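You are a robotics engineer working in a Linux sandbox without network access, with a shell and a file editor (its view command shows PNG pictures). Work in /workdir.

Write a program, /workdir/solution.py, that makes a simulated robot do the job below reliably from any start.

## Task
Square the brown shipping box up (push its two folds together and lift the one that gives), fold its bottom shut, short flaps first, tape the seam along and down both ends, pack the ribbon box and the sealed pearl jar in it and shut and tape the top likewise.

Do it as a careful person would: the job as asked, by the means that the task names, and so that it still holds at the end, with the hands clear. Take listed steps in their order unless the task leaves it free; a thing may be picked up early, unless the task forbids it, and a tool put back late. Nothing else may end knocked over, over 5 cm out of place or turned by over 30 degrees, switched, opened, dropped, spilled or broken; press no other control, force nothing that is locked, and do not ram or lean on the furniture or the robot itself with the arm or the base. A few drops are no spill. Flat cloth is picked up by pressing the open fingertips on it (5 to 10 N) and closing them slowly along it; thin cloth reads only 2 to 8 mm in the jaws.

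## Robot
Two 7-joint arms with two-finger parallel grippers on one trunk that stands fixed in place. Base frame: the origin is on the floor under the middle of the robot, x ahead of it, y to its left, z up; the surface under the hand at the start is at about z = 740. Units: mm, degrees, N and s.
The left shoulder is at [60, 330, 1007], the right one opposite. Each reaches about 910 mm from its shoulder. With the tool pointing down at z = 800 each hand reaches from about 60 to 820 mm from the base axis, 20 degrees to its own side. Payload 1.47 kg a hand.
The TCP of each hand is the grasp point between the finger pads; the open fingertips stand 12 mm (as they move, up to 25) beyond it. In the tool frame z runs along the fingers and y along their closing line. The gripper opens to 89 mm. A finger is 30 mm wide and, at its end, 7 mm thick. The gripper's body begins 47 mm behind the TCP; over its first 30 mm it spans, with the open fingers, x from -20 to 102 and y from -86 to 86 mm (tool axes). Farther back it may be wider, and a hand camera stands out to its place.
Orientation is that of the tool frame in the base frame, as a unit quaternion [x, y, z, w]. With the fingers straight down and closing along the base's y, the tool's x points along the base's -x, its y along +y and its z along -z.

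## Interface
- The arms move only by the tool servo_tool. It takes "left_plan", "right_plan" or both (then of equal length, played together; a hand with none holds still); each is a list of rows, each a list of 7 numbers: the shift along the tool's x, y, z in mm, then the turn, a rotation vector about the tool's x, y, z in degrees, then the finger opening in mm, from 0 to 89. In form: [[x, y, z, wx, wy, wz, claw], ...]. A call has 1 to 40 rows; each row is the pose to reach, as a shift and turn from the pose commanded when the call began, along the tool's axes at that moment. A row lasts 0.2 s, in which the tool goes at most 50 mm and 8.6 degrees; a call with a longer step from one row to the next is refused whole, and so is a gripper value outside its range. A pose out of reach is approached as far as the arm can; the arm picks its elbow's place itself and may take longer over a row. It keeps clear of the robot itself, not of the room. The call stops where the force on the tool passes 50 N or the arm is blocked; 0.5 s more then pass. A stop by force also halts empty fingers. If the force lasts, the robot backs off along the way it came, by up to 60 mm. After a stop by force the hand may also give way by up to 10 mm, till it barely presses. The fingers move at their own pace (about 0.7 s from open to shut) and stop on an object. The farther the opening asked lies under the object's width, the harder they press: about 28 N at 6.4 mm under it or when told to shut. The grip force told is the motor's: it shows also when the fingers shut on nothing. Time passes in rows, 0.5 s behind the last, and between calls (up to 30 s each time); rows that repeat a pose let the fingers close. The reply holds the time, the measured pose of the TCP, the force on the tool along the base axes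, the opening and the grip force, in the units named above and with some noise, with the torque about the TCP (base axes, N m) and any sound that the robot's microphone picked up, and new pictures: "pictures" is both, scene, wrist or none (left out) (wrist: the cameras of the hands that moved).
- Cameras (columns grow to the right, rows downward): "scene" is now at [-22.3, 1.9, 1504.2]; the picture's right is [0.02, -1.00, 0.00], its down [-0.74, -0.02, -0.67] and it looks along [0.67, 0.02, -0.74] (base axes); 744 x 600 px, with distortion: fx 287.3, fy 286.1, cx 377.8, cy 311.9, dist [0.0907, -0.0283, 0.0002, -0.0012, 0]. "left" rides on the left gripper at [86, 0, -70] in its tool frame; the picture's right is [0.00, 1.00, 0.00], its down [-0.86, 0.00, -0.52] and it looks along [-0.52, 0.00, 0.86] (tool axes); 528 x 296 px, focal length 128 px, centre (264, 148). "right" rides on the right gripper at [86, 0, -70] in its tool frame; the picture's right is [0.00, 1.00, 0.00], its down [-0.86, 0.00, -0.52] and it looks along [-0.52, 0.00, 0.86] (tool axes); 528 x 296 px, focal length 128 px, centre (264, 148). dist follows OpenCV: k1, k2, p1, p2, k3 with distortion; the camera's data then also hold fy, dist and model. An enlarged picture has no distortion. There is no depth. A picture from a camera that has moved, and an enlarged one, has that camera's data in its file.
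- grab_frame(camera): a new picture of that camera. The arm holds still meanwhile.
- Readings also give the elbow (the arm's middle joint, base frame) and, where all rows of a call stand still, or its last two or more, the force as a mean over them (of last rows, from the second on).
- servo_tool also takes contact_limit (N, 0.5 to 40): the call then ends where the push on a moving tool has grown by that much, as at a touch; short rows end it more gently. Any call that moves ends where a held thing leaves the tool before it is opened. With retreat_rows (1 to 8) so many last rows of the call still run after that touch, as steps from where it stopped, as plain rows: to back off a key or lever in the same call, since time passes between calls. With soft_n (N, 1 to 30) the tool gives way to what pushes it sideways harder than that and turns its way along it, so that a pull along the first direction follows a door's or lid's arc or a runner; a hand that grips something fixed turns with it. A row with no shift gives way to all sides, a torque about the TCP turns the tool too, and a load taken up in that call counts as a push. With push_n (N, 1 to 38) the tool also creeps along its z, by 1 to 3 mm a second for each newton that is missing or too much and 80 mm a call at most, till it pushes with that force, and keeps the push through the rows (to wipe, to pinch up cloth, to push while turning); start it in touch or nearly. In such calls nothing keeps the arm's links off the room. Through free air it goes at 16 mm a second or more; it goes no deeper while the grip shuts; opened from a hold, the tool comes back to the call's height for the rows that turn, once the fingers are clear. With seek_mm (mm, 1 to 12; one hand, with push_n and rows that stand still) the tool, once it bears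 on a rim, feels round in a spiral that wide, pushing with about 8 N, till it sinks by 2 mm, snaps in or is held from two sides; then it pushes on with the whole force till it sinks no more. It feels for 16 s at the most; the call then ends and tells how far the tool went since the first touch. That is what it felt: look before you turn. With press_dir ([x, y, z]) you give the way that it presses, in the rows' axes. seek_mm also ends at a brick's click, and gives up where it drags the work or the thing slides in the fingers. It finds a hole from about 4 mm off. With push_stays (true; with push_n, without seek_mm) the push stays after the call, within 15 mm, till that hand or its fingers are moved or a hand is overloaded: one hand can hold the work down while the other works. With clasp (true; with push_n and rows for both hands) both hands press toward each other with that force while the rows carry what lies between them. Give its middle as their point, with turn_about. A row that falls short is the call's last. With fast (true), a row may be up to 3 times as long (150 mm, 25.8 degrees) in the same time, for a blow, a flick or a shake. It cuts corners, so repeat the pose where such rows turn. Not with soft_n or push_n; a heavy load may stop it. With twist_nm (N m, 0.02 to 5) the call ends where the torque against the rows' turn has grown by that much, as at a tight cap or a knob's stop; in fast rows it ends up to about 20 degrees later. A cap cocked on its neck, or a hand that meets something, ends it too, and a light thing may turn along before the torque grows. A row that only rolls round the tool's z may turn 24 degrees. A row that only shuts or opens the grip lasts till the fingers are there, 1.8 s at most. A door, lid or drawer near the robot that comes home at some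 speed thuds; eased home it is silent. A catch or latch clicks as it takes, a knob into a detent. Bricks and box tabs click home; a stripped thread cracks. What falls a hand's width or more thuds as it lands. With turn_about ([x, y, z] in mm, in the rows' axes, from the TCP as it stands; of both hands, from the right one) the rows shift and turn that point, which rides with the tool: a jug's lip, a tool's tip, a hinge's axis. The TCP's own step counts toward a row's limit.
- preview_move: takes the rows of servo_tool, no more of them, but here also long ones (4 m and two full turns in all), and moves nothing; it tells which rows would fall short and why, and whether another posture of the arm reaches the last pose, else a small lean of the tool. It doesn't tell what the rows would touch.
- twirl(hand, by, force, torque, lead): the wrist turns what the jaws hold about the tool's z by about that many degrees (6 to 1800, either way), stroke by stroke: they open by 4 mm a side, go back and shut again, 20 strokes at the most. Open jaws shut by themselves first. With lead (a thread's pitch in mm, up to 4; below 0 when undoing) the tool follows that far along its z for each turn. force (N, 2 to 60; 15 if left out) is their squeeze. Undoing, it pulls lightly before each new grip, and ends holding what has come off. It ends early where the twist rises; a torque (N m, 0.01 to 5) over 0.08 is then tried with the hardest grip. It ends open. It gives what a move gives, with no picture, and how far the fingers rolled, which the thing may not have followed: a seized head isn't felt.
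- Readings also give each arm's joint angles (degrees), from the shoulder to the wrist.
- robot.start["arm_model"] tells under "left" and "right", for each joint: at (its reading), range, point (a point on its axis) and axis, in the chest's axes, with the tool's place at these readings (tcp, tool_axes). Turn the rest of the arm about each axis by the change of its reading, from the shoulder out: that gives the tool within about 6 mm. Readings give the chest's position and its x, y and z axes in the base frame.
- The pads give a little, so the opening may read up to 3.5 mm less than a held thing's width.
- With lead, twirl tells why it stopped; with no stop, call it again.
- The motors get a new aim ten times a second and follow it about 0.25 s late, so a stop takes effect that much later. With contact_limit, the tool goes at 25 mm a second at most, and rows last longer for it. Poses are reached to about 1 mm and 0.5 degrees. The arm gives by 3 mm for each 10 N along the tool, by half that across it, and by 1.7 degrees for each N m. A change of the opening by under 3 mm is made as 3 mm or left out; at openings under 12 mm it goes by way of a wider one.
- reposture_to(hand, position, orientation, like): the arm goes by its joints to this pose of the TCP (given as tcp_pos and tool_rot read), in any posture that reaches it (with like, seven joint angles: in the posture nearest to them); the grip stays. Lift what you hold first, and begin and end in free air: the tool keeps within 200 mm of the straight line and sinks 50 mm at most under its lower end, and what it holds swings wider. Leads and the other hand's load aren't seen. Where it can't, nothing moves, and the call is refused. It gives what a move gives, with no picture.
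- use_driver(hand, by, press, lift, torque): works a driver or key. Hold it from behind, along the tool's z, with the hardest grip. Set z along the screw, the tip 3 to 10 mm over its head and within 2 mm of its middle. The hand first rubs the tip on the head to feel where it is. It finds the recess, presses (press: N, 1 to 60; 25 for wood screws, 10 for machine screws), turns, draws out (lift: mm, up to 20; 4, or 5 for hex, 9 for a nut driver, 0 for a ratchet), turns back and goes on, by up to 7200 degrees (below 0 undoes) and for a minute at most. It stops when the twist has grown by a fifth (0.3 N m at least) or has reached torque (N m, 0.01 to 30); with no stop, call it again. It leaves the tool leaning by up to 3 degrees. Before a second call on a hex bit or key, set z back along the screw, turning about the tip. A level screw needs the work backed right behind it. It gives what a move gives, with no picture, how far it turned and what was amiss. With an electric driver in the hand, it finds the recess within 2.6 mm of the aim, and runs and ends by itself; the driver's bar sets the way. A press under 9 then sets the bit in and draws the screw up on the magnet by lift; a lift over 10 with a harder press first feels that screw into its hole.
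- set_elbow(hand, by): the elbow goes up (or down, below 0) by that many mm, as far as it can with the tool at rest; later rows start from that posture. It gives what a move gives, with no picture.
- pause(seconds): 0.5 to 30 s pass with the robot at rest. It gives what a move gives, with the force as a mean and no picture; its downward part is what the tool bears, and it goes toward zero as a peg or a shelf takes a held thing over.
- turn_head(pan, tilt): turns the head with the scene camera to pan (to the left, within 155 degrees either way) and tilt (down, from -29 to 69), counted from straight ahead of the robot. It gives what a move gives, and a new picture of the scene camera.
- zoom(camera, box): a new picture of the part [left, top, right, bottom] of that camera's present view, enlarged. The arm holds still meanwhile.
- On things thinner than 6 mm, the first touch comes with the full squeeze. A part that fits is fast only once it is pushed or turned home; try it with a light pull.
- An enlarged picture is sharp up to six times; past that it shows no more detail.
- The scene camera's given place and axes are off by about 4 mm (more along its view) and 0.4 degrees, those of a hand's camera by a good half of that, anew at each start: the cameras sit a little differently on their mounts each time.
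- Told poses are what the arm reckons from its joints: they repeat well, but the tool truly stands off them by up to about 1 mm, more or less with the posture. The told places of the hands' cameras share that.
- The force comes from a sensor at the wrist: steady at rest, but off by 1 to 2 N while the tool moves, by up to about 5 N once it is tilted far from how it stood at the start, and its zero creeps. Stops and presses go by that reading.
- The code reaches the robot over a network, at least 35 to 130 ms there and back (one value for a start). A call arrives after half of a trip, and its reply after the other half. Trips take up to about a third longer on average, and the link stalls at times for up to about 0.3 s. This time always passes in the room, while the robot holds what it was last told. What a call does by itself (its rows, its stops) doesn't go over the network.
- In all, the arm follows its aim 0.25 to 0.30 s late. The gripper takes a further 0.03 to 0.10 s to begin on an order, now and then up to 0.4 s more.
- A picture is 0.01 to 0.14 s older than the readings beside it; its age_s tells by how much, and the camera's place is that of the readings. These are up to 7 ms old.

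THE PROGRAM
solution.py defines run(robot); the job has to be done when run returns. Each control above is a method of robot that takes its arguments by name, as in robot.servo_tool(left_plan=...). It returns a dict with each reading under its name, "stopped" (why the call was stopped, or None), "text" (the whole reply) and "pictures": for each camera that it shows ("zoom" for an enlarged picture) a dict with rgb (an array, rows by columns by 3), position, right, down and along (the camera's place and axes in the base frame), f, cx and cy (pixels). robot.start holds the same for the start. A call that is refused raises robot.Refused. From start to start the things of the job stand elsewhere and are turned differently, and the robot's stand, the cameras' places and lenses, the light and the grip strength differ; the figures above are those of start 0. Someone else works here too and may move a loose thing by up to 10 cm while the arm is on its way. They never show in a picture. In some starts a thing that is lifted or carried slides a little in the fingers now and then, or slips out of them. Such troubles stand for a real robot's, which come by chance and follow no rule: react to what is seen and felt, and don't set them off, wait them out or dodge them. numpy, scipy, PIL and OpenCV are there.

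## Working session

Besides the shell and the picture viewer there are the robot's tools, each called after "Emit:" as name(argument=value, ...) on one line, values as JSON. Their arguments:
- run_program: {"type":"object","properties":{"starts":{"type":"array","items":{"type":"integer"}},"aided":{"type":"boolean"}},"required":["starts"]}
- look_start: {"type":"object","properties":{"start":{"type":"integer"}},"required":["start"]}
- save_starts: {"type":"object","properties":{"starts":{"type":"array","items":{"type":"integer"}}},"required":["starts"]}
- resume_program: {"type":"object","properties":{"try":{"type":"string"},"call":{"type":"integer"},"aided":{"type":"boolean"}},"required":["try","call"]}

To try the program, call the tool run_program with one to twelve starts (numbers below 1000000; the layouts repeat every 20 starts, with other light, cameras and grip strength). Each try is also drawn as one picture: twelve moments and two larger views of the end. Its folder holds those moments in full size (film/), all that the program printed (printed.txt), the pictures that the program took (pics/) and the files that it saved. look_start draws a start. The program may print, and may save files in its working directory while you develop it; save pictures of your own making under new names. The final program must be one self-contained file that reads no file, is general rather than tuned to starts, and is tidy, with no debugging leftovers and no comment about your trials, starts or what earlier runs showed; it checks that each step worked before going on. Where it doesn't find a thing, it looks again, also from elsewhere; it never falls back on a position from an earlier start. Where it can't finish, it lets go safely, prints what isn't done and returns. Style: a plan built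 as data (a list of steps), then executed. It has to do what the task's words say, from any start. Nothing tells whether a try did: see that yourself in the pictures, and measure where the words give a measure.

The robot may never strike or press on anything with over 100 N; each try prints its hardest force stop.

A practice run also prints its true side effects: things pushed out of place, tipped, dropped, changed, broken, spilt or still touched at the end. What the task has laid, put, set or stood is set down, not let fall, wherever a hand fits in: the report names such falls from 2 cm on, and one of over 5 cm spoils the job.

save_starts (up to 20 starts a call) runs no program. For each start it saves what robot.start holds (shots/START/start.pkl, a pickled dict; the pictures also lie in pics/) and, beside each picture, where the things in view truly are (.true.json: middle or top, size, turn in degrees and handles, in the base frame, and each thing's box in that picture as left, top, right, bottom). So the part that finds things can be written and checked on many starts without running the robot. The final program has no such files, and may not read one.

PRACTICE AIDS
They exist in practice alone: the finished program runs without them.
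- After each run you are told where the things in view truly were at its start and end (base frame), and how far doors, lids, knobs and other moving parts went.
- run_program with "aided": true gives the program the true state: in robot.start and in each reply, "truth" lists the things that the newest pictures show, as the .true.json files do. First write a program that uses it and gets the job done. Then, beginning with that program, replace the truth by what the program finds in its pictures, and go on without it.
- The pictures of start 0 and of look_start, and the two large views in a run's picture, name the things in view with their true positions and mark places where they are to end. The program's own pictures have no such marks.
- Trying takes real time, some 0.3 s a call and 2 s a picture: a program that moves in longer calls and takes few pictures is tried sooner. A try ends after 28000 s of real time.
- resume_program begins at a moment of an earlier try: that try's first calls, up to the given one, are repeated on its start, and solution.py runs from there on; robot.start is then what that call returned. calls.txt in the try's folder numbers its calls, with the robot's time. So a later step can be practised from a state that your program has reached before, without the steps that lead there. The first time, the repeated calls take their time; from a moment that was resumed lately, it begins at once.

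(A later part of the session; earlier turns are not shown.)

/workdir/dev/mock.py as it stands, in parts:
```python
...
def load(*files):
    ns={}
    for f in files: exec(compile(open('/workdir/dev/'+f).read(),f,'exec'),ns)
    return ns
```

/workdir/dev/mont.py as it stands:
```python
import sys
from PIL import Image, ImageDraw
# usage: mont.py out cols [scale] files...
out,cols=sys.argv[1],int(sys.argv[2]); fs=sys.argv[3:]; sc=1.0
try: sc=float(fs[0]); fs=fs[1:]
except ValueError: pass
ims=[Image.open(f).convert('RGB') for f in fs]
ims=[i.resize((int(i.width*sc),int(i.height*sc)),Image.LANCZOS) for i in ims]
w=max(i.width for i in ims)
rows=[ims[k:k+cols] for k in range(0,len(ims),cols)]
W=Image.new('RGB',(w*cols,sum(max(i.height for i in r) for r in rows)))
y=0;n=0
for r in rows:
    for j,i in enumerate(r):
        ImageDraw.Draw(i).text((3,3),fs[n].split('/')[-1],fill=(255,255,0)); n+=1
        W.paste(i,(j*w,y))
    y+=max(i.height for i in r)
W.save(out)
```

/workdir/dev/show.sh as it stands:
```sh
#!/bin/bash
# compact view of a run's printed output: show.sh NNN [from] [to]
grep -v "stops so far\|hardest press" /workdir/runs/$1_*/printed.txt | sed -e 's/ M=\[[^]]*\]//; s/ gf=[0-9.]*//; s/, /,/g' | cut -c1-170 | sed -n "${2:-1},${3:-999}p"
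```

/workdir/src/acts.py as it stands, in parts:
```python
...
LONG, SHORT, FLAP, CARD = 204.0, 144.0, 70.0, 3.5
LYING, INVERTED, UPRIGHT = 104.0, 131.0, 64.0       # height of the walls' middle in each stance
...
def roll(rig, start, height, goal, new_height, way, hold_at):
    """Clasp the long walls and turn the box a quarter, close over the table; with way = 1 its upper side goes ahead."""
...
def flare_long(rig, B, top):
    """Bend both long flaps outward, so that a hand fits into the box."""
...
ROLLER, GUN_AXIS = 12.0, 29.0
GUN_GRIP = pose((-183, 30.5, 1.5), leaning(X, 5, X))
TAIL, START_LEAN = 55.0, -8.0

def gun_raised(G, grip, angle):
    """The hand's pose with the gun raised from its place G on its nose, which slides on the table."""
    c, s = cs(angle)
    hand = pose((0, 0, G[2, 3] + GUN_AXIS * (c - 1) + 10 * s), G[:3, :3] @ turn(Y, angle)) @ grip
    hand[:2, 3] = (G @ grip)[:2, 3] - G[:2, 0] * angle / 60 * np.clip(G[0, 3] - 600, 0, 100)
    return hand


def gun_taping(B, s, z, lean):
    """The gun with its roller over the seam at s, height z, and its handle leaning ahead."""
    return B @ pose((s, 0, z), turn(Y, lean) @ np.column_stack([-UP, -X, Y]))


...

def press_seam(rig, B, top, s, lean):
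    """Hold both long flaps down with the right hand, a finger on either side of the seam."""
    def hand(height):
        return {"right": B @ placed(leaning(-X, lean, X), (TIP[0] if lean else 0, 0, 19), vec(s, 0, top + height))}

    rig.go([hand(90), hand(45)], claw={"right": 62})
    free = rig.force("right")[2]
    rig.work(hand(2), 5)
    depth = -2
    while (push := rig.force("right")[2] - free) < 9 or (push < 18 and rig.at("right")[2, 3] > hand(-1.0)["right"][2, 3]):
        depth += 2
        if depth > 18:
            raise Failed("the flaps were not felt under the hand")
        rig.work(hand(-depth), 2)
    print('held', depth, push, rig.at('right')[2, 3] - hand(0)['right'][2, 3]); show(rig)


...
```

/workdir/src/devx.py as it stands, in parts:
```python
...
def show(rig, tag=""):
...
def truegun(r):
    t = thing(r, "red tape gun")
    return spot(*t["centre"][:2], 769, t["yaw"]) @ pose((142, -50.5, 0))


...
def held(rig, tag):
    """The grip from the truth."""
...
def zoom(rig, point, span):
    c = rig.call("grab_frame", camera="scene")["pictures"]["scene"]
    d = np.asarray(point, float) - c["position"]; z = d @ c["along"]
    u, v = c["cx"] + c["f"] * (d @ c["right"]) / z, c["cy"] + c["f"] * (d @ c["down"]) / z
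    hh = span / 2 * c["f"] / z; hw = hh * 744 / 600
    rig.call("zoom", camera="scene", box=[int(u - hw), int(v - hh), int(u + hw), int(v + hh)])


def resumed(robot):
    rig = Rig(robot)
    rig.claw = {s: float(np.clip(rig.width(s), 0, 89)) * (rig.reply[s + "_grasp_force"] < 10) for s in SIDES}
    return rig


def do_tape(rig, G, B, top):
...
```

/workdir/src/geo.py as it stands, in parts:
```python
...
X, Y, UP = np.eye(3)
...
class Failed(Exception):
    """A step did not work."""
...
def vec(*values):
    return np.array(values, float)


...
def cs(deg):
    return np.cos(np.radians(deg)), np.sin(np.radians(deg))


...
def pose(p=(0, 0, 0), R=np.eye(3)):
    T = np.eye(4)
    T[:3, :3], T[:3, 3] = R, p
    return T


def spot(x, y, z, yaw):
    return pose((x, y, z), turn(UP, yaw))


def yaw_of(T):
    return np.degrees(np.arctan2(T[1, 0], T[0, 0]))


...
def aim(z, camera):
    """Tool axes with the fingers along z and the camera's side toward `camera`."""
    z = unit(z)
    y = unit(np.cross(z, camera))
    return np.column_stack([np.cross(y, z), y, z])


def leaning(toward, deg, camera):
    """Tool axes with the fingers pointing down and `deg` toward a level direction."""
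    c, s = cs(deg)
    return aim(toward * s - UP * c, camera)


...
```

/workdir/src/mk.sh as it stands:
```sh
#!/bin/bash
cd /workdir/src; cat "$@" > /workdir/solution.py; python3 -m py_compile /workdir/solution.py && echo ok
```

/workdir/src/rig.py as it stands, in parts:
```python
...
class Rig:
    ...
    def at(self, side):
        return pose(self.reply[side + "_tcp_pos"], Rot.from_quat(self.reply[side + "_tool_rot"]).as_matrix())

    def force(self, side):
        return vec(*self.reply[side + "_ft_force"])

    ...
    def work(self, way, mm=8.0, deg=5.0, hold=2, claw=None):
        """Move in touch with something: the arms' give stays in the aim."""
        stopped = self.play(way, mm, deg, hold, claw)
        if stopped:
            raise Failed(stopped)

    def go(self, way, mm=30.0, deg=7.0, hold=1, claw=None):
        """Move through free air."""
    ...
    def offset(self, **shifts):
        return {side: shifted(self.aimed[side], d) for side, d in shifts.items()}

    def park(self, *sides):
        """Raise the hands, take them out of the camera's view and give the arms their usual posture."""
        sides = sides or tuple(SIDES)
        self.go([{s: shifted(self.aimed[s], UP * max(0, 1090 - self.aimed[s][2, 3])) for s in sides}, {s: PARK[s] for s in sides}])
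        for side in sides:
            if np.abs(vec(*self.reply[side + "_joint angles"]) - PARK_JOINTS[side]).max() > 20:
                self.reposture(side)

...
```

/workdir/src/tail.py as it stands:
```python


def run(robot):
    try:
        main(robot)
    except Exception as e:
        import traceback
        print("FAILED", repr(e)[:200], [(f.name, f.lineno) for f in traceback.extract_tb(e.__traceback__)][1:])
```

```bash
cd /workdir; python3 - <<'E'
p='src/acts.py'; s=open(p).read()
a=s.index('def press_seam')
s=s[:a]+'''def press_seam(rig, B, top, s):
    """Hold both long flaps down with the right hand, a finger on either side of the seam."""
    def hand(height):
        return {"right": B @ pose((s, 0, top + 19 + height), aim(-UP, X))}

    rig.go([hand(90), hand(45)], claw={"right": 66})
    free = rig.force("right")[2]
    rig.work(hand(0), 5)
    depth = 0
    while (push := rig.force("right")[2] - free) < 18:
        depth += np.clip((20 - push) / 3, 1, 4)
        if depth > 26:
            raise Failed("the flaps were not felt under the hand")
        rig.work(hand(-depth), 2)
    print('held', depth, push, rig.at('right')[2, 3] - hand(0)['right'][2, 3]); show(rig)


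def tape_seam(rig, B, top, grip):
    """Roll tape up the near wall, along the seam and down the far wall, and cut it there."""
    end, ahead = LONG / 2 + CARD / 2, B[:3, 0]
    shift = np.zeros(2)

    def hand(s, z, lean):
        return {"left": gun_taping(B, s + shift[0], top + z + shift[1], lean) @ grip}

    def say(tag):
        print(tag, np.round(shift, 1), np.round(rig.force("left") - free, 1), np.round(rig.force("right")), rig.heard.count("rip"), "snap" * ("snap" in rig.heard))

    def settle(s, z, lean, normal, force):
        """Press the roller on the card with about that force."""
        direction, give = (ahead * normal[0] + UP * normal[1]), (1.0 if normal[0] else 0.3)
        for _ in range(12):
            excess = (rig.force("left") - free) @ direction - force
            if abs(excess) < 0.15 * force:
                return
            shift[:] += np.multiply(normal, np.clip(excess * give, -3, 3))
            rig.work(hand(s, z, lean), 2)
            if normal[0]: say("  settle")
        raise Failed("the roller does not bear on the box")

    def corner(sign, angles, lean):
        return [hand(sign * (end + (ROLLER - 4) * cs(a)[1]), (ROLLER - 2) * cs(a)[0], lean) for a in angles]

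    press_seam(rig, B, top, 25)
    free, rig.heard = rig.force("left"), ""
    wall = end + ROLLER - 4
    shift[0] = -10
    rig.work(hand(-wall, -TAIL, START_LEAN))
    settle(-wall, -TAIL, START_LEAN, (-1, 0), 6.5)
    for z in (-48, -40, -30, -20, -10):
        rig.work(hand(-wall, z, START_LEAN), 4); say(z)
    held(rig, "wall"); show(rig)
    for w in corner(-1, (90, 60, 30, 0), START_LEAN) + [hand(-85, ROLLER - 2, 0)]:
        rig.work(w, 4); say("corner")
        if (rig.force("left") - free) @ ahead < -12:
            raise Failed("caught")
    shift[0] = 0
    settle(-85, ROLLER - 2, 0, (0, 1), 11)
    rig.work(hand(-55, ROLLER - 2, 0), 6); say("top")
    settle(-55, ROLLER - 2, 0, (0, 1), 12)
    rig.go([rig.offset(right=50 * UP), rig.offset(right=70 * UP - 170 * B[:3, 1])]); show(rig)
    for s, lean in ((-10, 5), (30, 15), (65, 35), (92, 55)):
        rig.work(hand(s, ROLLER - 2, lean), 6, 3); say("top")
        settle(s, ROLLER - 2, lean, (0, 1), 11)
    rig.go(rig.offset(right=-60 * ahead))
    press_seam(rig, B, top, -30)
    for w in corner(1, (0, 30, 60, 90), 55) + [hand(wall, -10, 55)]:
        rig.work(w, 3); say("corner")
    settle(wall, -10, 55, (1, 0), 6.5)
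    for z in (-25, -40, -55):
        rig.work(hand(wall, z, 55), 4); say(z)
    show(rig)
    for lean in (44, 39, 34, 29):
        rig.work(hand(wall, -TAIL, lean), 3, 2); say(lean)
        if "snap" in rig.heard:
            break
    rig.work(hand(wall + 25, -TAIL, 40), 4, 3)
    rig.go(hand(wall + 25, 50, 25))
    rig.go([rig.offset(right=50 * UP), rig.offset(right=90 * UP - 200 * B[:3, 1])])
    rig.go(hand(40, 60, 5))
'''
s=s.replace('TAIL, START_LEAN = 55.0, -8.0','TAIL, START_LEAN = 55.0, 3.0')
s=s.replace('pose((-183, 30.5, 1.5), leaning(X, 5, X))','pose((-186, 30.5, 3), leaning(X, 15, X))')
open(p,'w').write(s)
E
cat > src/x1.py <<'E'


def main(robot):
    rig = resumed(robot)
    rig.park()
    B, r = show(rig, "start"); G = truegun(r)
    do_tape(rig, G, B, 195)
    B, r = show(rig, "taped"); print(np.round(truegun(r)[:3, 3] - G[:3, 3]), yaw_of(truegun(r)) - yaw_of(G))
    zoom(rig, (440, 80, 900), 350)
    W = spot(400, 60, 740, 0)
    roll(rig, B, INVERTED, W, LYING, -1, vec(0, 0, 20)); rig.park(); show(rig, "lying"); zoom(rig, (400, 60, 850), 350)
    roll(rig, W, LYING, W, UPRIGHT, -1, vec(35, 0, 30)); rig.park(); B, r = show(rig, "upright"); zoom(rig, (400, 60, 850), 350)
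    flare_long(rig, B, 128); rig.park(); show(rig, "flared"); zoom(rig, (400, 60, 850), 350)
E
src/mk.sh geo.py rig.py acts.py devx.py x1.py tail.py
```

```text
ok
```

Emit:
resume_program(try="024_start0", call=69, aided=true)

```text
start 0: the program ran to its end; ended at 193 s after 50 calls; force stops 0; side effects: tape gun is still touched; picture: runs/037_start0/film.png
truly, at the start (base frame, mm): ribbon box middle [693.0, -241.0, 764.0], turned -74.0 degrees; brown shipping box inside top [450.0, 205.0, 813.0], turned -107.0 degrees; sealed pearl jar middle [437.0, -292.0, 771.0], turned 25.0 degrees; red tape gun middle [521.0, 445.0, 769.0], turned 2.0 degrees; brown shipping box left wall middle [511.0, 218.0, 748.0], turned to 2.0 degrees (shut 90.0, open 0.0); upper foot middle [500.0, -615.0, 753.0], turned -2.0 degrees; swift spindle middle [465.0, -517.0, 790.0], turned 90.0 degrees; brown shipping box left bottom flap middle [423.0, 245.0, 748.0], turned to 0.0 degrees (shut 90.0, open 0.0); brown shipping box left top flap middle [599.0, 190.0, 748.0], turned to 0.0 degrees (shut 90.0, open 0.0); bearing ring middle [525.0, -517.0, 768.0], turned 90.0 degrees; yarn peg middle [445.0, -465.0, 789.0], turned 90.0 degrees; yarn peg middle [495.0, -465.0, 789.0], turned 90.0 degrees; brown shipping box front bottom flap middle [410.0, 218.0, 742.0], turned to 0.0 degrees (shut 90.0, open 0.0); brown shipping box front top flap middle [594.0, 160.0, 742.0], turned to 0.0 degrees (shut 90.0, open 0.0); yarn peg middle [545.0, -465.0, 789.0], turned 90.0 degrees; bearing ring middle [585.0, -517.0, 768.0], turned 90.0 degrees
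truly, at the end (base frame, mm): brown shipping box middle [452.0, 157.0, 871.0], turned 178.0 degrees; ribbon box middle [693.0, -241.0, 764.0], turned -74.0 degrees; brown shipping box inside top [449.0, 85.0, 926.0], turned 178.0 degrees; sealed pearl jar middle [437.0, -292.0, 771.0], turned 25.0 degrees; brown shipping box back bottom flap middle [442.0, 49.0, 932.0], turned to 90.7 degrees (shut 90.0, open 0.0); red tape gun middle [343.0, 88.0, 1086.0], turned 5.0 degrees; brown shipping box left bottom flap middle [513.0, 84.0, 922.0], turned to 99.9 degrees (shut 90.0, open 0.0); brown shipping box front bottom flap middle [450.0, 121.0, 932.0], turned to 90.6 degrees (shut 90.0, open 0.0); brown shipping box right bottom flap middle [379.0, 86.0, 921.0], turned to 101.9 degrees (shut 90.0, open 0.0); brown shipping box back wall middle [440.0, 13.0, 871.0], turned to 92.8 degrees (shut 90.0, open 0.0); brown shipping box left wall middle [548.0, 82.0, 871.0], turned to 87.2 degrees (shut 90.0, open 0.0); brown shipping box right wall middle [344.0, 88.0, 871.0], turned to 87.2 degrees (shut 90.0, open 0.0); brown shipping box back top flap middle [440.0, 14.0, 775.0], turned to 0.2 degrees (shut 90.0, open 0.0); brown shipping box left top flap middle [548.0, 82.0, 779.0], turned to 0.0 degrees (shut 90.0, open 0.0); brown shipping box front top flap middle [452.0, 156.0, 775.0], turned to 1.7 degrees (shut 90.0, open 0.0); brown shipping box right top flap middle [344.0, 89.0, 779.0], turned to -0.0 degrees (shut 90.0, open 0.0)
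truly, parts that move: brown shipping box left wall turns from 90 (shut) to 0 (open) degrees: 2 at the start, 2 to 87.2 on the way, 87.2 at the end; brown shipping box left bottom flap turns from 90 (shut) to 0 (open) degrees: 0 at the start, 0 to 100.1 on the way, 99.9 at the end; brown shipping box left top flap turns from 90 (shut) to 0 (open) degrees: 0 at the start, 0 to 0 on the way, 0 at the end; brown shipping box front bottom flap turns from 90 (shut) to 0 (open) degrees: 0 at the start, 0 to 90.6 on the way, 90.6 at the end; brown shipping box front top flap turns from 90 (shut) to 0 (open) degrees: 0 at the start, 0 to 3.2 on the way, 1.7 at the end; brown shipping box back bottom flap turns from 90 (shut) to 0 (open) degrees: 48.6 at the start, 48.6 to 90.7 on the way, 90.7 at the end; brown shipping box right bottom flap turns from 90 (shut) to 0 (open) degrees: 101.9 at the start, 101.9 to 101.9 on the way, 101.9 at the end; brown shipping box back wall turns from 90 (shut) to 0 (open) degrees: 92.8 at the start, 92.8 to 92.8 on the way, 92.8 at the end
[start] fbf=48 rbf=102 lbf=100 bbf=49 ([445, 84, 900], -2.0)
  held grip roller off [-1.   0.7  1.1] turn -0.1 w 22.1 28.3
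[ 0.  -0.3 -2.8]
  held raised roller off [-0.6  0.5  5. ] turn -1.2 w 22.1 27.9
[ 0.4  0.1 -3.8]
  held raised roller off [-1.   0.2  8.6] turn -2.4 w 22.1 27.6
  held beside roller off [-0.7 -0.4  9.6] turn -2.4 w 22.1 28.0
  held ready roller off [-1.  -0.2 11.7] turn -3.1 w 22.1 28.1
held 16.599999999999998 18.400000000000002 -2.7999999999999545
[] fbf=91 lbf=100 bbf=91 rbf=102 lw=87 ([445, 86, 871], -2.0)
  settle [-7.  0.] [-0.4  0.   0. ] [-2. -2. 19.] 0 
  settle [-4.  0.] [-2.5  0.3  0. ] [-2. -2. 18.] 0 
  settle [-1.  0.] [-3.8  0.4  0.2] [-2. -2. 18.] 0 
  settle [1.7 0. ] [-4.6  0.5  0.2] [-2. -2. 18.] 1 
  settle [3.6 0. ] [-5.2  0.5  0.3] [-1. -2. 18.] 1 
  settle [4.9 0. ] [-5.3  0.7 -0.2] [-1. -2. 18.] 1 
  settle [6. 0.] [-5.8  0.6  0. ] [-1. -2. 18.] 1 
-48 [6. 0.] [-5.5  0.6 -0.2] [-1. -1. 18.] 1 
-40 [6. 0.] [-5.5  0.6 -0.5] [-1. -2. 18.] 1 
-30 [6. 0.] [-5.6  0.5 -0.7] [-0. -1. 18.] 2 
-20 [6. 0.] [-5.6  0.6 -0.3] [-0. -1. 18.] 2 
-10 [6. 0.] [-5.5  0.2 -0.5] [-0. -1. 18.] 3 
  held wall roller off [-1.1  0.4 10.4] turn -2.8 w 22.3 27.9
[] fbf=91 lbf=100 bbf=91 rbf=102 lw=87 ftf=3 ([446, 87, 871], -1.7)
corner [6. 0.] [-4.4  0.6  2.4] [-0. -1. 18.] 4 
corner [6. 0.] [-3.3  0.5  3. ] [-0. -1. 18.] 4 
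corner [6. 0.] [-1.5  0.2  4.3] [-0. -1. 18.] 4 
corner [6. 0.] [-0.4  0.2  3.2] [-1. -1. 18.] 4 
corner [6. 0.] [-0.3  0.   1.5] [-1. -1. 18.] 4 
top [ 0. -5.] [-1.5  0.2 11.5] [-0. -1. 18.] 6 
FAILED Failed('stopped in row 3 (right hand): the held thing left the tool; the commanded pose is now the measured one') [('main', 521), ('do_tape', 508), ('tape_seam', 409), ('go', 151), ('work', 147)]
```

```bash
cd /workdir; python3 - <<'E'
p='src/acts.py'; s=open(p).read()
a=s.index('    def corner(sign, angles, lean):')
s=s[:a]+'''    def let_go():
        rig.work(rig.offset(right=50 * UP), 10, claw={"right": 80})
        rig.go(rig.offset(right=20 * UP - 170 * B[:3, 1]))

    press_seam(rig, B, top, 25)
    free, rig.heard = rig.force("left"), ""
    wall = end + 4
    shift[0] = -14
    rig.work(hand(-wall, -TAIL, START_LEAN))
    settle(-wall, -TAIL, START_LEAN, (-1, 0), 6)
    for z in (-35, -15, -5, 3):
        rig.work(hand(-wall, z, START_LEAN), 4); say(z)
    shift[0] = 0
    rig.work([hand(-end + 2, 8, 0), hand(-end + 5, 9, 0)], 2); say("corner")
    settle(-end + 5, 9, 0, (0, 1), 11); say("corner")
    for s in (-75, -55):
        rig.work(hand(s, 9, 0), 6); say(s)
        settle(s, 9, 0, (0, 1), 12)
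    let_go(); show(rig)
    for s, lean in ((-20, 3), (20, 6), (60, 10), (end - 6, 15)):
        rig.work(hand(s, 9, lean), 6, 3); say(s)
        settle(s, 9, lean, (0, 1), 11)
    rig.go(rig.offset(right=-110 * ahead))
    press_seam(rig, B, top, -55); say("held"); held(rig, "top")
    for w in (hand(end, 9.5, 20), hand(end + 4, 9, 30), hand(end + 6, 4, 42), hand(end + 6, -3, 52)):
        rig.work(w, 2, 3); say("corner")
    wall = end + 6
    settle(wall, -3, 52, (1, 0), 6.5)
    for z in (-20, -38, -55):
        rig.work(hand(wall, z, 52), 4); say(z)
    show(rig)
    for lean in (44, 39, 34, 29):
        rig.work(hand(wall, -TAIL, lean), 3, 2); say(lean)
        if "snap" in rig.heard:
            break
    rig.work(hand(wall + 28, -TAIL, 40), 4, 3)
    rig.go(hand(wall + 28, 50, 25))
    let_go()
    rig.go(hand(40, 60, 5))
'''
s=s.replace('hand = pose((0, 0, G[2, 3] + GUN_AXIS * (c - 1) + 10 * s)','hand = pose((0, 0, G[2, 3] + GUN_AXIS * (c - 1) + 14 * s)')
open(p,'w').write(s)
E
src/mk.sh geo.py rig.py acts.py devx.py x1.py tail.py
```

```text
ok
```

Emit:
resume_program(try="024_start0", call=69, aided=true)

```text
start 0: the program ran to its end; ended at 371 s after 134 calls; force stops 0; side effects: none; picture: runs/038_start0/film.png
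truly, at the start (base frame, mm): ribbon box middle [693.0, -241.0, 764.0], turned -74.0 degrees; brown shipping box inside top [450.0, 205.0, 813.0], turned -107.0 degrees; sealed pearl jar middle [437.0, -292.0, 771.0], turned 25.0 degrees; red tape gun middle [521.0, 445.0, 769.0], turned 2.0 degrees; brown shipping box left wall middle [511.0, 218.0, 748.0], turned to 2.0 degrees (shut 90.0, open 0.0); upper foot middle [500.0, -615.0, 753.0], turned -2.0 degrees; swift spindle middle [465.0, -517.0, 790.0], turned 90.0 degrees; brown shipping box left bottom flap middle [423.0, 245.0, 748.0], turned to 0.0 degrees (shut 90.0, open 0.0); brown shipping box left top flap middle [599.0, 190.0, 748.0], turned to 0.0 degrees (shut 90.0, open 0.0); bearing ring middle [525.0, -517.0, 768.0], turned 90.0 degrees; yarn peg middle [445.0, -465.0, 789.0], turned 90.0 degrees; yarn peg middle [495.0, -465.0, 789.0], turned 90.0 degrees; brown shipping box front bottom flap middle [410.0, 218.0, 742.0], turned to 0.0 degrees (shut 90.0, open 0.0); brown shipping box front top flap middle [594.0, 160.0, 742.0], turned to 0.0 degrees (shut 90.0, open 0.0); yarn peg middle [545.0, -465.0, 789.0], turned 90.0 degrees; bearing ring middle [585.0, -517.0, 768.0], turned 90.0 degrees
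truly, at the end (base frame, mm): brown shipping box middle [400.0, 128.0, 802.0], turned -2.0 degrees; ribbon box middle [693.0, -241.0, 764.0], turned -74.0 degrees; sealed pearl jar middle [437.0, -292.0, 771.0], turned 25.0 degrees; brown shipping box front top flap middle [401.0, 154.0, 887.0], turned to -47.8 degrees (shut 90.0, open 0.0); yarn peg middle [445.0, -465.0, 789.0], turned 90.0 degrees; brown shipping box back top flap middle [399.0, -43.0, 887.0], turned to -48.4 degrees (shut 90.0, open 0.0); yarn peg middle [495.0, -465.0, 789.0], turned 90.0 degrees; yarn peg middle [545.0, -465.0, 789.0], turned 90.0 degrees; red tape gun middle [521.0, 442.0, 769.0], turned 2.0 degrees; swift spindle middle [465.0, -517.0, 790.0], turned 90.0 degrees; yarn peg middle [595.0, -465.0, 789.0], turned 90.0 degrees; brown shipping box left top flap middle [298.0, 60.0, 895.0], turned to 0.0 degrees (shut 90.0, open 0.0); bearing ring middle [525.0, -517.0, 768.0], turned 90.0 degrees; peg block middle [520.0, -492.0, 752.0], turned -90.0 degrees; brown shipping box right top flap middle [501.0, 52.0, 895.0], turned to 1.3 degrees (shut 90.0, open 0.0)
truly, parts that move: brown shipping box left wall turns from 90 (shut) to 0 (open) degrees: 2 at the start, 2 to 87.2 on the way, 87.2 at the end; brown shipping box left bottom flap turns from 90 (shut) to 0 (open) degrees: 0 at the start, 0 to 100.1 on the way, 96.9 at the end; brown shipping box left top flap turns from 90 (shut) to 0 (open) degrees: 0 at the start, 0 to 0 on the way, 0 at the end; brown shipping box front bottom flap turns from 90 (shut) to 0 (open) degrees: 0 at the start, 0 to 90.6 on the way, 90.5 at the end; brown shipping box front top flap turns from 90 (shut) to 0 (open) degrees: 0 at the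 start, -92.1 to 3.9 on the way, -47.8 at the end; brown shipping box back bottom flap turns from 90 (shut) to 0 (open) degrees: 48.6 at the start, 48.6 to 90.7 on the way, 90.6 at the end; brown shipping box right bottom flap turns from 90 (shut) to 0 (open) degrees: 101.9 at the start, 99.8 to 101.9 on the way, 99.8 at the end; brown shipping box back wall turns from 90 (shut) to 0 (open) degrees: 92.8 at the start, 92.8 to 92.8 on the way, 92.8 at the end
 0.1  0.2] [-2. -2. 19.] 0 
  settle [-2.4  0. ] [-4.3  0.3  0.4] [-2. -2. 19.] 1 
  settle [-0.7  0. ] [-4.9  0.5  0.4] [-2. -2. 19.] 1 
  settle [0.4 0. ] [-5.   0.6  0.3] [-1. -1. 19.] 1 
  settle [1.4 0. ] [-5.3  0.8 -0.1] [-1. -1. 19.] 1 
-35 [1.4 0. ] [-5.1  0.3 -0.5] [-1. -1. 18.] 2 
-15 [1.4 0. ] [-5.1  0.6 -0.6] [-1. -1. 18.] 3 
-5 [1.4 0. ] [-5.   0.2 -0.6] [-1. -1. 18.] 3 
3 [1.4 0. ] [-2.8  0.3  2.5] [-1. -1. 18.] 4 
corner [0. 0.] [-0.6  0.2  5.3] [-1. -0. 18.] 4 
corner [ 0.  -2.6] [-1.9  0.1 10.5] [-0. -1. 18.] 4 
-75 [ 0.  -2.6] [-1.1  0.  10. ] [-0. -1. 18.] 5 
-55 [ 0.  -3.8] [-1.5  0.4 11.8] [-0. -1. 18.] 6 
[] bbf=91 lbf=100 rbf=102 fbf=91 lw=87 ([446, 86, 871], -1.7)
-20 [ 0.  -3.8] [-1.6  0.2 12.5] [0. 0. 0.] 7 
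20 [ 0.  -3.8] [-1.7  0.4 13.7] [ 0. -0.  0.] 9 
60 [ 0.  -2.9] [-1.1 -0.1 11.7] [ 1. -0.  0.] 10 
97.75 [ 0.  -2.9] [-0.5  0.1 12.5] [ 0. -0. -0.] 11 
held 15.733333333333333 18.400000000000002 -1.7999999999999545
[] rbf=102 bbf=91 fbf=91 lbf=100 lw=87 ftf=4 ([426, 92, 871], 0.8)
held [ 0.  -2.9] [  7.8  -0.8 -10.2] [-10.  -1.  26.] 11 
  held top roller off [-7.4  0.5 -7.4] turn 2.2 w 32.4 27.8
corner [ 0.  -2.9] [ 3.8  0.7 -2.5] [-8. -2. 26.] 11 
corner [ 0.  -2.9] [-0.2 -0.2  0.2] [-6. -1. 26.] 11 
corner [ 0.  -2.9] [0.  0.  0.1] [-6. -1. 26.] 11 
corner [ 0.  -2.9] [-0.2 -0.1  0.3] [-6. -1. 26.] 11 
  settle [-3.  -2.9] [ 0.1 -0.2  0.3] [-6. -1. 26.] 11 
  settle [-6.  -2.9] [-0.2 -0.2  0.2] [-6. -1. 26.] 11 
  settle [-9.  -2.9] [ 0.1 -0.1  0.3] [-6. -1. 26.] 11 
  settle [-12.   -2.9] [ 3.  -0.4  0. ] [-6. -1. 26.] 11 
  settle [-15.   -2.9] [ 5.  -0.6  0.3] [-6. -1. 26.] 12 
  settle [-16.5  -2.9] [ 5.8 -0.2  0.7] [-6. -1. 26.] 12 
-20 [-16.5  -2.9] [ 5.6 -0.4  1.2] [-6. -1. 26.] 13 
-38 [-16.5  -2.9] [ 5.2 -0.2  0.8] [-6. -1. 26.] 14 
-55 [-16.5  -2.9] [ 5.  -0.2  0.8] [-6. -1. 26.] 14 
[] rbf=102 bbf=91 fbf=91 lbf=100 lw=87 ftf=3 ([426, 91, 871], 0.6)
44 [-16.5  -2.9] [ 6.4 -0.2  2.1] [-6. -1. 26.] 14 
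39 [-16.5  -2.9] [11.2 -0.6  4.5] [-6. -1. 26.] 14 
34 [-16.5  -2.9] [14.  -0.7  9.3] [-6. -1. 26.] 14 
29 [-16.5  -2.9] [14.8 -0.8 13.5] [-6. -1. 26.] 14 
  held taped roller off [-9.5 -0.5  5.3] turn -1.6 w 22.1 27.6
True 14.869737451324909
  held laid roller off [-9.2  0.1  5.8] turn -3.1 w 22.1 28.0
[taped] fbf=91 rbf=102 lbf=100 bbf=91 lw=87 ([426, 87, 871], 0.6)
[ 0. -3.  0.] 0.0
[lying] lw=87 lbf=100 fbf=91 ([368, 60, 844], 89.0)
[upright]  ([400, 58, 859], -2.5)
[flared] ftf=-48 btf=-48 ([400, 56, 859], -2.2)
```

```bash
cd /workdir; python3 dev/mont.py pics/m.png 2 0.8 $(ls runs/038_start0/pics/*zoom.png | tail -4); dev/show.sh 038 1 14; dev/show.sh 038 | tail -12
```

```text
[start] fbf=48 rbf=102 lbf=100 bbf=49 ([445,84,900],-2.0)
  held grip roller off [0.7 0.6 0.1] turn 0.0 w 22.1 27.8
[ 0.  -0.4 -3.2]
  held raised roller off [0.4 0.2 6.5] turn -2.0 w 22.1 27.9
[ 0.2  0.2 -3.7]
  held raised roller off [0.5 0.1 9.1] turn -2.9 w 22.1 27.6
  held beside roller off [ 0.3  0.2 11. ] turn -3.2 w 22.1 28.0
  held ready roller off [ 0.1 -0.5 11.4] turn -3.4 w 22.1 28.1
held 17.566666666666666 18.8 -2.7999999999999545
[] fbf=91 bbf=91 lbf=100 rbf=102 lw=87 ftf=3 ([445,87,871],-2.2)
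  settle [-11.   0.] [0.  0.1 0.1] [-2. -2. 19.] 0 
  settle [-8.  0.] [-2.   0.1 -0.2] [-2. -2. 19.] 0 
  settle [-5.  0.] [-3.4  0.1  0.2] [-2. -2. 19.] 0 
  settle [-2.4  0. ] [-4.3  0.3  0.4] [-2. -2. 19.] 1 
44 [-16.5  -2.9] [ 6.4 -0.2  2.1] [-6. -1. 26.] 14 
39 [-16.5  -2.9] [11.2 -0.6  4.5] [-6. -1. 26.] 14 
34 [-16.5  -2.9] [14.  -0.7  9.3] [-6. -1. 26.] 14 
29 [-16.5  -2.9] [14.8 -0.8 13.5] [-6. -1. 26.] 14 
  held taped roller off [-9.5 -0.5  5.3] turn -1.6 w 22.1 27.6
True 14.869737451324909
  held laid roller off [-9.2  0.1  5.8] turn -3.1 w 22.1 28.0
[taped] fbf=91 rbf=102 lbf=100 bbf=91 lw=87 ([426,87,871],0.6)
[ 0. -3.  0.] 0.0
[lying] lw=87 lbf=100 fbf=91 ([368,60,844],89.0)
[upright]  ([400,58,859],-2.5)
[flared] ftf=-48 btf=-48 ([400,56,859],-2.2)
```

View /workdir/pics/m.png

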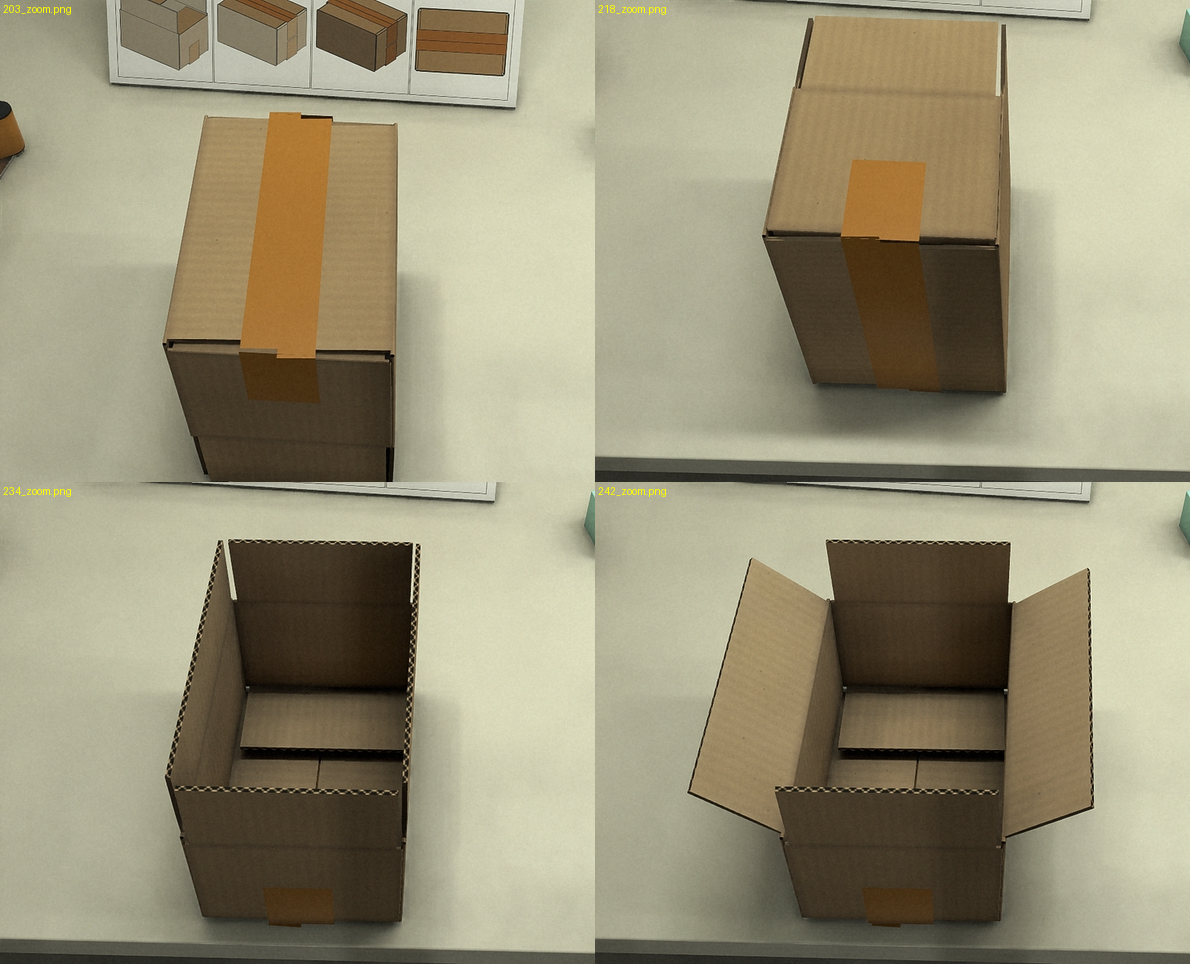

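```bash
cd /workdir
python3 - <<'E'
import json,glob,numpy as np
for n in range(20):
    T={}
    for f in glob.glob(f'shots/{n}/pics/*.true.json'):
        d=json.load(open(f)); d=d if isinstance(d,list) else d.get('things',d.get('truth'))
        for t in d: T.setdefault(t['name'],t)
    o=f'{n:2d}'
    for k,v in T.items():
        if any(w in k for w in ('gun','jar','ribbon','inside','leaflet','card','sheet')) and 'goal' not in k:
            p=v.get('centre',v.get('top')); o+=f" | {k.split()[-1]} {p[0]:.0f},{p[1]:.0f} {v.get('yaw',0):.0f}"
    print(o)
print(set(T))
E
```

```text
 0 | box 693,-241 -74 | inside 450,205 -107 | jar 437,-292 25 | gun 521,445 2
 1 | box 604,-175 -46 | inside 362,77 -95 | jar 429,-229 58 | leaflet 695,146 -94
 2 | box 612,-236 -152 | inside 354,47 -76 | jar 419,-247 -1
 3 | box 504,-194 -106 | inside 461,219 -133 | jar 407,-154 76 | gun 504,416 -15 | leaflet 806,-38 -88
 4 | box 634,-91 3 | inside 475,205 -90 | jar 418,-177 -137
 5 | box 616,-207 -133 | inside 491,203 -101 | jar 455,-149 49
 6 | box 508,-362 -164 | inside 445,-21 -85 | jar 306,-368 107
 7 | box 707,-98 5 | inside 366,95 -12 | jar 415,-107 12 | gun 486,459 -16
 8 | box 572,-239 72 | inside 475,205 -90 | jar 591,-140 15 | gun 544,452 -10
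 9 | box 594,-194 -73 | inside 436,177 -119 | jar 391,-136 -81
10 | box 571,-130 31 | inside 418,187 -100 | jar 446,-151 6
11 | box 557,-145 115 | inside 473,194 -127 | jar 410,-176 -151 | gun 465,435 -12
12 | box 578,-273 82 | inside 365,108 -103 | jar 357,-218 -153 | gun 498,286 0
13 | box 563,-239 23 | inside 457,176 -78 | jar 472,-137 -84 | gun 578,472 -8 | leaflet 770,134 -84
14 | box 575,-194 160 | inside 308,120 -75 | jar 296,-224 61 | gun 464,413 -27 | leaflet 748,71 -92
15 | box 486,-239 160 | inside 333,106 -63 | jar 391,-340 -67 | gun 401,340 -3 | leaflet 707,-49 -92
16 | box 496,-120 36 | inside 309,185 -62 | jar 639,-178 -32 | leaflet 693,132 -86
17 | box 548,-294 -20 | inside 377,53 -109 | jar 273,-249 -127 | gun 431,335 -13
18 | box 379,-177 -88 | inside 415,213 -119 | jar 261,-91 -105 | gun 474,503 0
19 | box 569,-135 55 | inside 454,225 -106 | jar 389,-103 -136 | gun 536,442 -1
{'brown shipping box inside', 'brown shipping box front bottom flap', 'sealed pearl jar', 'brown shipping box left top flap', 'brown shipping box front top flap', 'red tape gun', 'ribbon box', 'brown shipping box back wall', 'brown shipping box back top flap', 'brown shipping box back bottom flap', 'brown shipping box left wall', 'brown shipping box left bottom flap'}
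```

```bash
cd /workdir; python3 - <<'E'
p='src/acts.py'; s=open(p).read()
a=s.index('    let_go(); show(rig)')
s=s[:a]+'''    let_go()
    for s, lean, force in ((-10, 5, 11), (35, 15, 10), (70, 32, 8.5), (end - 8, 52, 7)):
        rig.work(hand(s, 9, lean), 5, 3); say(s)
        settle(s, 9, lean, (0, 1), force)
    rig.go(rig.offset(right=-80 * ahead))
    press_seam(rig, B, top, -55); say("held"); held(rig, "top")
    wall = end + 5
    for w in (hand(end + 1, 9, 52), hand(wall, 6, 52), hand(wall, -2, 52)):
        rig.work(w, 2, 3); say("corner")
    settle(wall, -2, 52, (1, 0), 6.5)
    for z in (-20, -38, -55, -68, -82):
        rig.work(hand(wall, z, 52), 4); say(z)
    for lean in (47, 43, 39, 35):
        rig.work(hand(wall, z, lean), 3, 2); say(lean)
        if "snap" in rig.heard:
            break
    rig.work(hand(wall + 28, z, 40), 4, 3); say("away")
    rig.go(hand(wall + 28, 50, 25)); say("up")
    let_go()
    rig.go(hand(40, 60, 5)); say("back")
'''
s=s.replace('pose((-186, 30.5, 3), leaning(X, 15, X))','pose((-184, 30.5, 2), leaning(X, 9, X))')
s=s.replace('            if normal[0]: say("  settle")\n','')
open(p,'w').write(s)
E
cat > src/x1.py <<'E'


def main(robot):
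    rig = resumed(robot)
    rig.park()
    B, r = show(rig, "start"); G = truegun(r)
    do_tape(rig, G, B, 195)
    B, r = show(rig, "taped"); print(np.round(truegun(r)[:3, 3] - G[:3, 3]), yaw_of(truegun(r)) - yaw_of(G))
E
src/mk.sh geo.py rig.py acts.py devx.py x1.py tail.py
```

```text
ok
```

Emit:
resume_program(try="024_start0", call=69, aided=true)

```text
start 0: the program ran to its end; ended at 282 s after 88 calls; force stops 0; side effects: none; picture: runs/039_start0/film.png
truly, at the start (base frame, mm): ribbon box middle [693.0, -241.0, 764.0], turned -74.0 degrees; brown shipping box inside top [450.0, 205.0, 813.0], turned -107.0 degrees; sealed pearl jar middle [437.0, -292.0, 771.0], turned 25.0 degrees; red tape gun middle [521.0, 445.0, 769.0], turned 2.0 degrees; brown shipping box left wall middle [511.0, 218.0, 748.0], turned to 2.0 degrees (shut 90.0, open 0.0); upper foot middle [500.0, -615.0, 753.0], turned -2.0 degrees; swift spindle middle [465.0, -517.0, 790.0], turned 90.0 degrees; brown shipping box left bottom flap middle [423.0, 245.0, 748.0], turned to 0.0 degrees (shut 90.0, open 0.0); brown shipping box left top flap middle [599.0, 190.0, 748.0], turned to 0.0 degrees (shut 90.0, open 0.0); bearing ring middle [525.0, -517.0, 768.0], turned 90.0 degrees; yarn peg middle [445.0, -465.0, 789.0], turned 90.0 degrees; yarn peg middle [495.0, -465.0, 789.0], turned 90.0 degrees; brown shipping box front bottom flap middle [410.0, 218.0, 742.0], turned to 0.0 degrees (shut 90.0, open 0.0); brown shipping box front top flap middle [594.0, 160.0, 742.0], turned to 0.0 degrees (shut 90.0, open 0.0); yarn peg middle [545.0, -465.0, 789.0], turned 90.0 degrees; bearing ring middle [585.0, -517.0, 768.0], turned 90.0 degrees
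truly, at the end (base frame, mm): brown shipping box middle [444.0, 160.0, 871.0], turned 178.0 degrees; ribbon box middle [693.0, -241.0, 764.0], turned -74.0 degrees; brown shipping box inside top [442.0, 88.0, 926.0], turned 178.0 degrees; sealed pearl jar middle [437.0, -292.0, 771.0], turned 25.0 degrees; brown shipping box front bottom flap middle [443.0, 124.0, 932.0], turned to 90.6 degrees (shut 90.0, open 0.0); yarn peg middle [445.0, -465.0, 789.0], turned 90.0 degrees; brown shipping box right bottom flap middle [371.0, 88.0, 921.0], turned to 101.8 degrees (shut 90.0, open 0.0); yarn peg middle [495.0, -465.0, 789.0], turned 90.0 degrees; brown shipping box left bottom flap middle [505.0, 87.0, 922.0], turned to 99.6 degrees (shut 90.0, open 0.0); yarn peg middle [545.0, -465.0, 789.0], turned 90.0 degrees; red tape gun middle [524.0, 440.0, 769.0], turned 1.0 degrees; swift spindle middle [465.0, -517.0, 790.0], turned 90.0 degrees; brown shipping box back bottom flap middle [434.0, 52.0, 932.0], turned to 90.7 degrees (shut 90.0, open 0.0); brown shipping box right wall middle [337.0, 91.0, 871.0], turned to 87.2 degrees (shut 90.0, open 0.0); yarn peg middle [595.0, -465.0, 789.0], turned 90.0 degrees; bearing ring middle [525.0, -517.0, 768.0], turned 90.0 degrees
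truly, parts that move: brown shipping box left wall turns from 90 (shut) to 0 (open) degrees: 2 at the start, 2 to 87.2 on the way, 87.2 at the end; brown shipping box left bottom flap turns from 90 (shut) to 0 (open) degrees: 0 at the start, 0 to 100.1 on the way, 99.6 at the end; brown shipping box left top flap turns from 90 (shut) to 0 (open) degrees: 0 at the start, 0 to 0 on the way, 0 at the end; brown shipping box front bottom flap turns from 90 (shut) to 0 (open) degrees: 0 at the start, 0 to 90.6 on the way, 90.6 at the end; brown shipping box front top flap turns from 90 (shut) to 0 (open) degrees: 0 at the start, 0 to 4.8 on the way, 1.3 at the end; brown shipping box back bottom flap turns from 90 (shut) to 0 (open) degrees: 48.6 at the start, 48.6 to 90.7 on the way, 90.7 at the end; brown shipping box right bottom flap turns from 90 (shut) to 0 (open) degrees: 101.9 at the start, 101.8 to 101.9 on the way, 101.8 at the end; brown shipping box back wall turns from 90 (shut) to 0 (open) degrees: 92.8 at the start, 92.8 to 92.8 on the way, 92.8 at the end
[start] fbf=48 rbf=102 lbf=100 bbf=49 ([445, 84, 900], -2.0)
  held grip roller off [-0.7  0.5  0.1] turn -0.2 w 22.1 27.8
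[ 0.1 -0.3 -3.7]
  held raised roller off [ 0.5  0.1 -1.5] turn 0.3 w 22.1 27.9
[ 0.5  0.  -3.8]
  held raised roller off [ 0.6 -0.2 -0.9] turn 0.3 w 22.1 28.3
  held beside roller off [ 0.8 -0.5 -1.4] turn 0.7 w 22.1 28.0
  held ready roller off [ 0.7 -0.  -1.4] turn 0.6 w 22.1 28.1
held 17.733333333333334 18.7 -3.0
[] fbf=91 lbf=100 bbf=91 rbf=102 lw=87 ([445, 86, 871], -2.0)
-35 [-0.1  0. ] [-4.7  0.2 -0.4] [-1. -1. 18.] 2 
-15 [-0.1  0. ] [-4.8  0.2 -0.5] [-1. -1. 18.] 3 
-5 [-0.1  0. ] [-5.   0.6 -0.1] [-1. -1. 18.] 3 
3 [-0.1  0. ] [-2.6  0.1  2.2] [-1. -1. 18.] 4 
corner [0. 0.] [-0.4  0.2  3.4] [-1. -1. 18.] 4 
corner [ 0.  -3.3] [-1.7  0.2  9.6] [-1. -1. 18.] 4 
-75 [ 0.  -3.3] [-1.2  0.3  9.7] [-1. -1. 18.] 5 
-55 [ 0. -4.] [-1.3 -0.1 11.6] [-1. -1. 18.] 6 
-10 [ 0. -4.] [-0.9  0.2 12.1] [ 0. -0.  0.] 8 
35 [ 0. -4.] [-1.4  0.  13.8] [0. 0. 0.] 11 
70 [ 0.  -2.8] [-0.9  0.1  8.2] [1. 0. 0.] 12 
95.75 [ 0.  -2.8] [0.  0.2 7. ] [ 1. -0.  0.] 14 
held 14.766666666666667 18.8 -2.2000000000000455
[] rbf=102 bbf=91 fbf=91 lbf=100 lw=87 ftf=4 ([446, 88, 871], -2.0)
held [ 0.  -2.8] [0.2 0.6 7.1] [-2. -3. 19.] 14 
  held top roller off [ 1.6 -0.9 -3. ] turn 1.3 w 22.3 28.0
corner [ 0.  -2.8] [ 0.6 -0.3  6.8] [-2. -2. 18.] 14 
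corner [ 0.  -2.8] [ 3.3 -0.6  4.7] [-2. -1. 18.] 14 
corner [ 0.  -2.8] [ 3.8 -0.5  0.4] [-2. -2. 18.] 15 
-20 [-3.8 -2.8] [ 5.7 -0.4  0.9] [-2. -2. 18.] 16 
-38 [-3.8 -2.8] [ 5.3 -0.7  0.8] [-2. -2. 18.] 17 
-55 [-3.8 -2.8] [ 5.6 -0.5  0.9] [-2. -1. 19.] 17 
-68 [-3.8 -2.8] [ 5.7 -0.6  1. ] [-2. -2. 18.] 17 
-82 [-3.8 -2.8] [ 5.  -0.4  0.5] [-2. -2. 18.] 17 
47 [-3.8 -2.8] [12.9 -0.5  3.7] [-5. -1. 19.] 17 
43 [-3.8 -2.8] [16.4 -0.3  6.4] [-7. -1. 20.] 17 
39 [-3.8 -2.8] [19.7 -0.8  9.9] [-9. -1. 19.] 17 
35 [-3.8 -2.8] [19.5 -1.1 11.6] [-8.  0. 18.] 17 
away [-3.8 -2.8] [ 0.1 -0.2  0.2] [-6. -1. 17.] 17 
up [-3.8 -2.8] [ 0.  -0.1  0.3] [-5. -1. 17.] 17 snap
back [-3.8 -2.8] [ 0.  -0.2  0.4] [ 1. -0.  0.] 17 snap
  held taped roller off [  1.9  -0.5 -10.1] turn 3.6 w 22.1 28.1
True -7.683037597558382
  held laid roller off [ 0.5  0.5 -9. ] turn 2.7 w 22.1 27.9
[taped] fbf=91 rbf=102 lbf=100 bbf=91 ([438, 88, 900], -1.7)
[ 2. -8.  0.] -1.0
```

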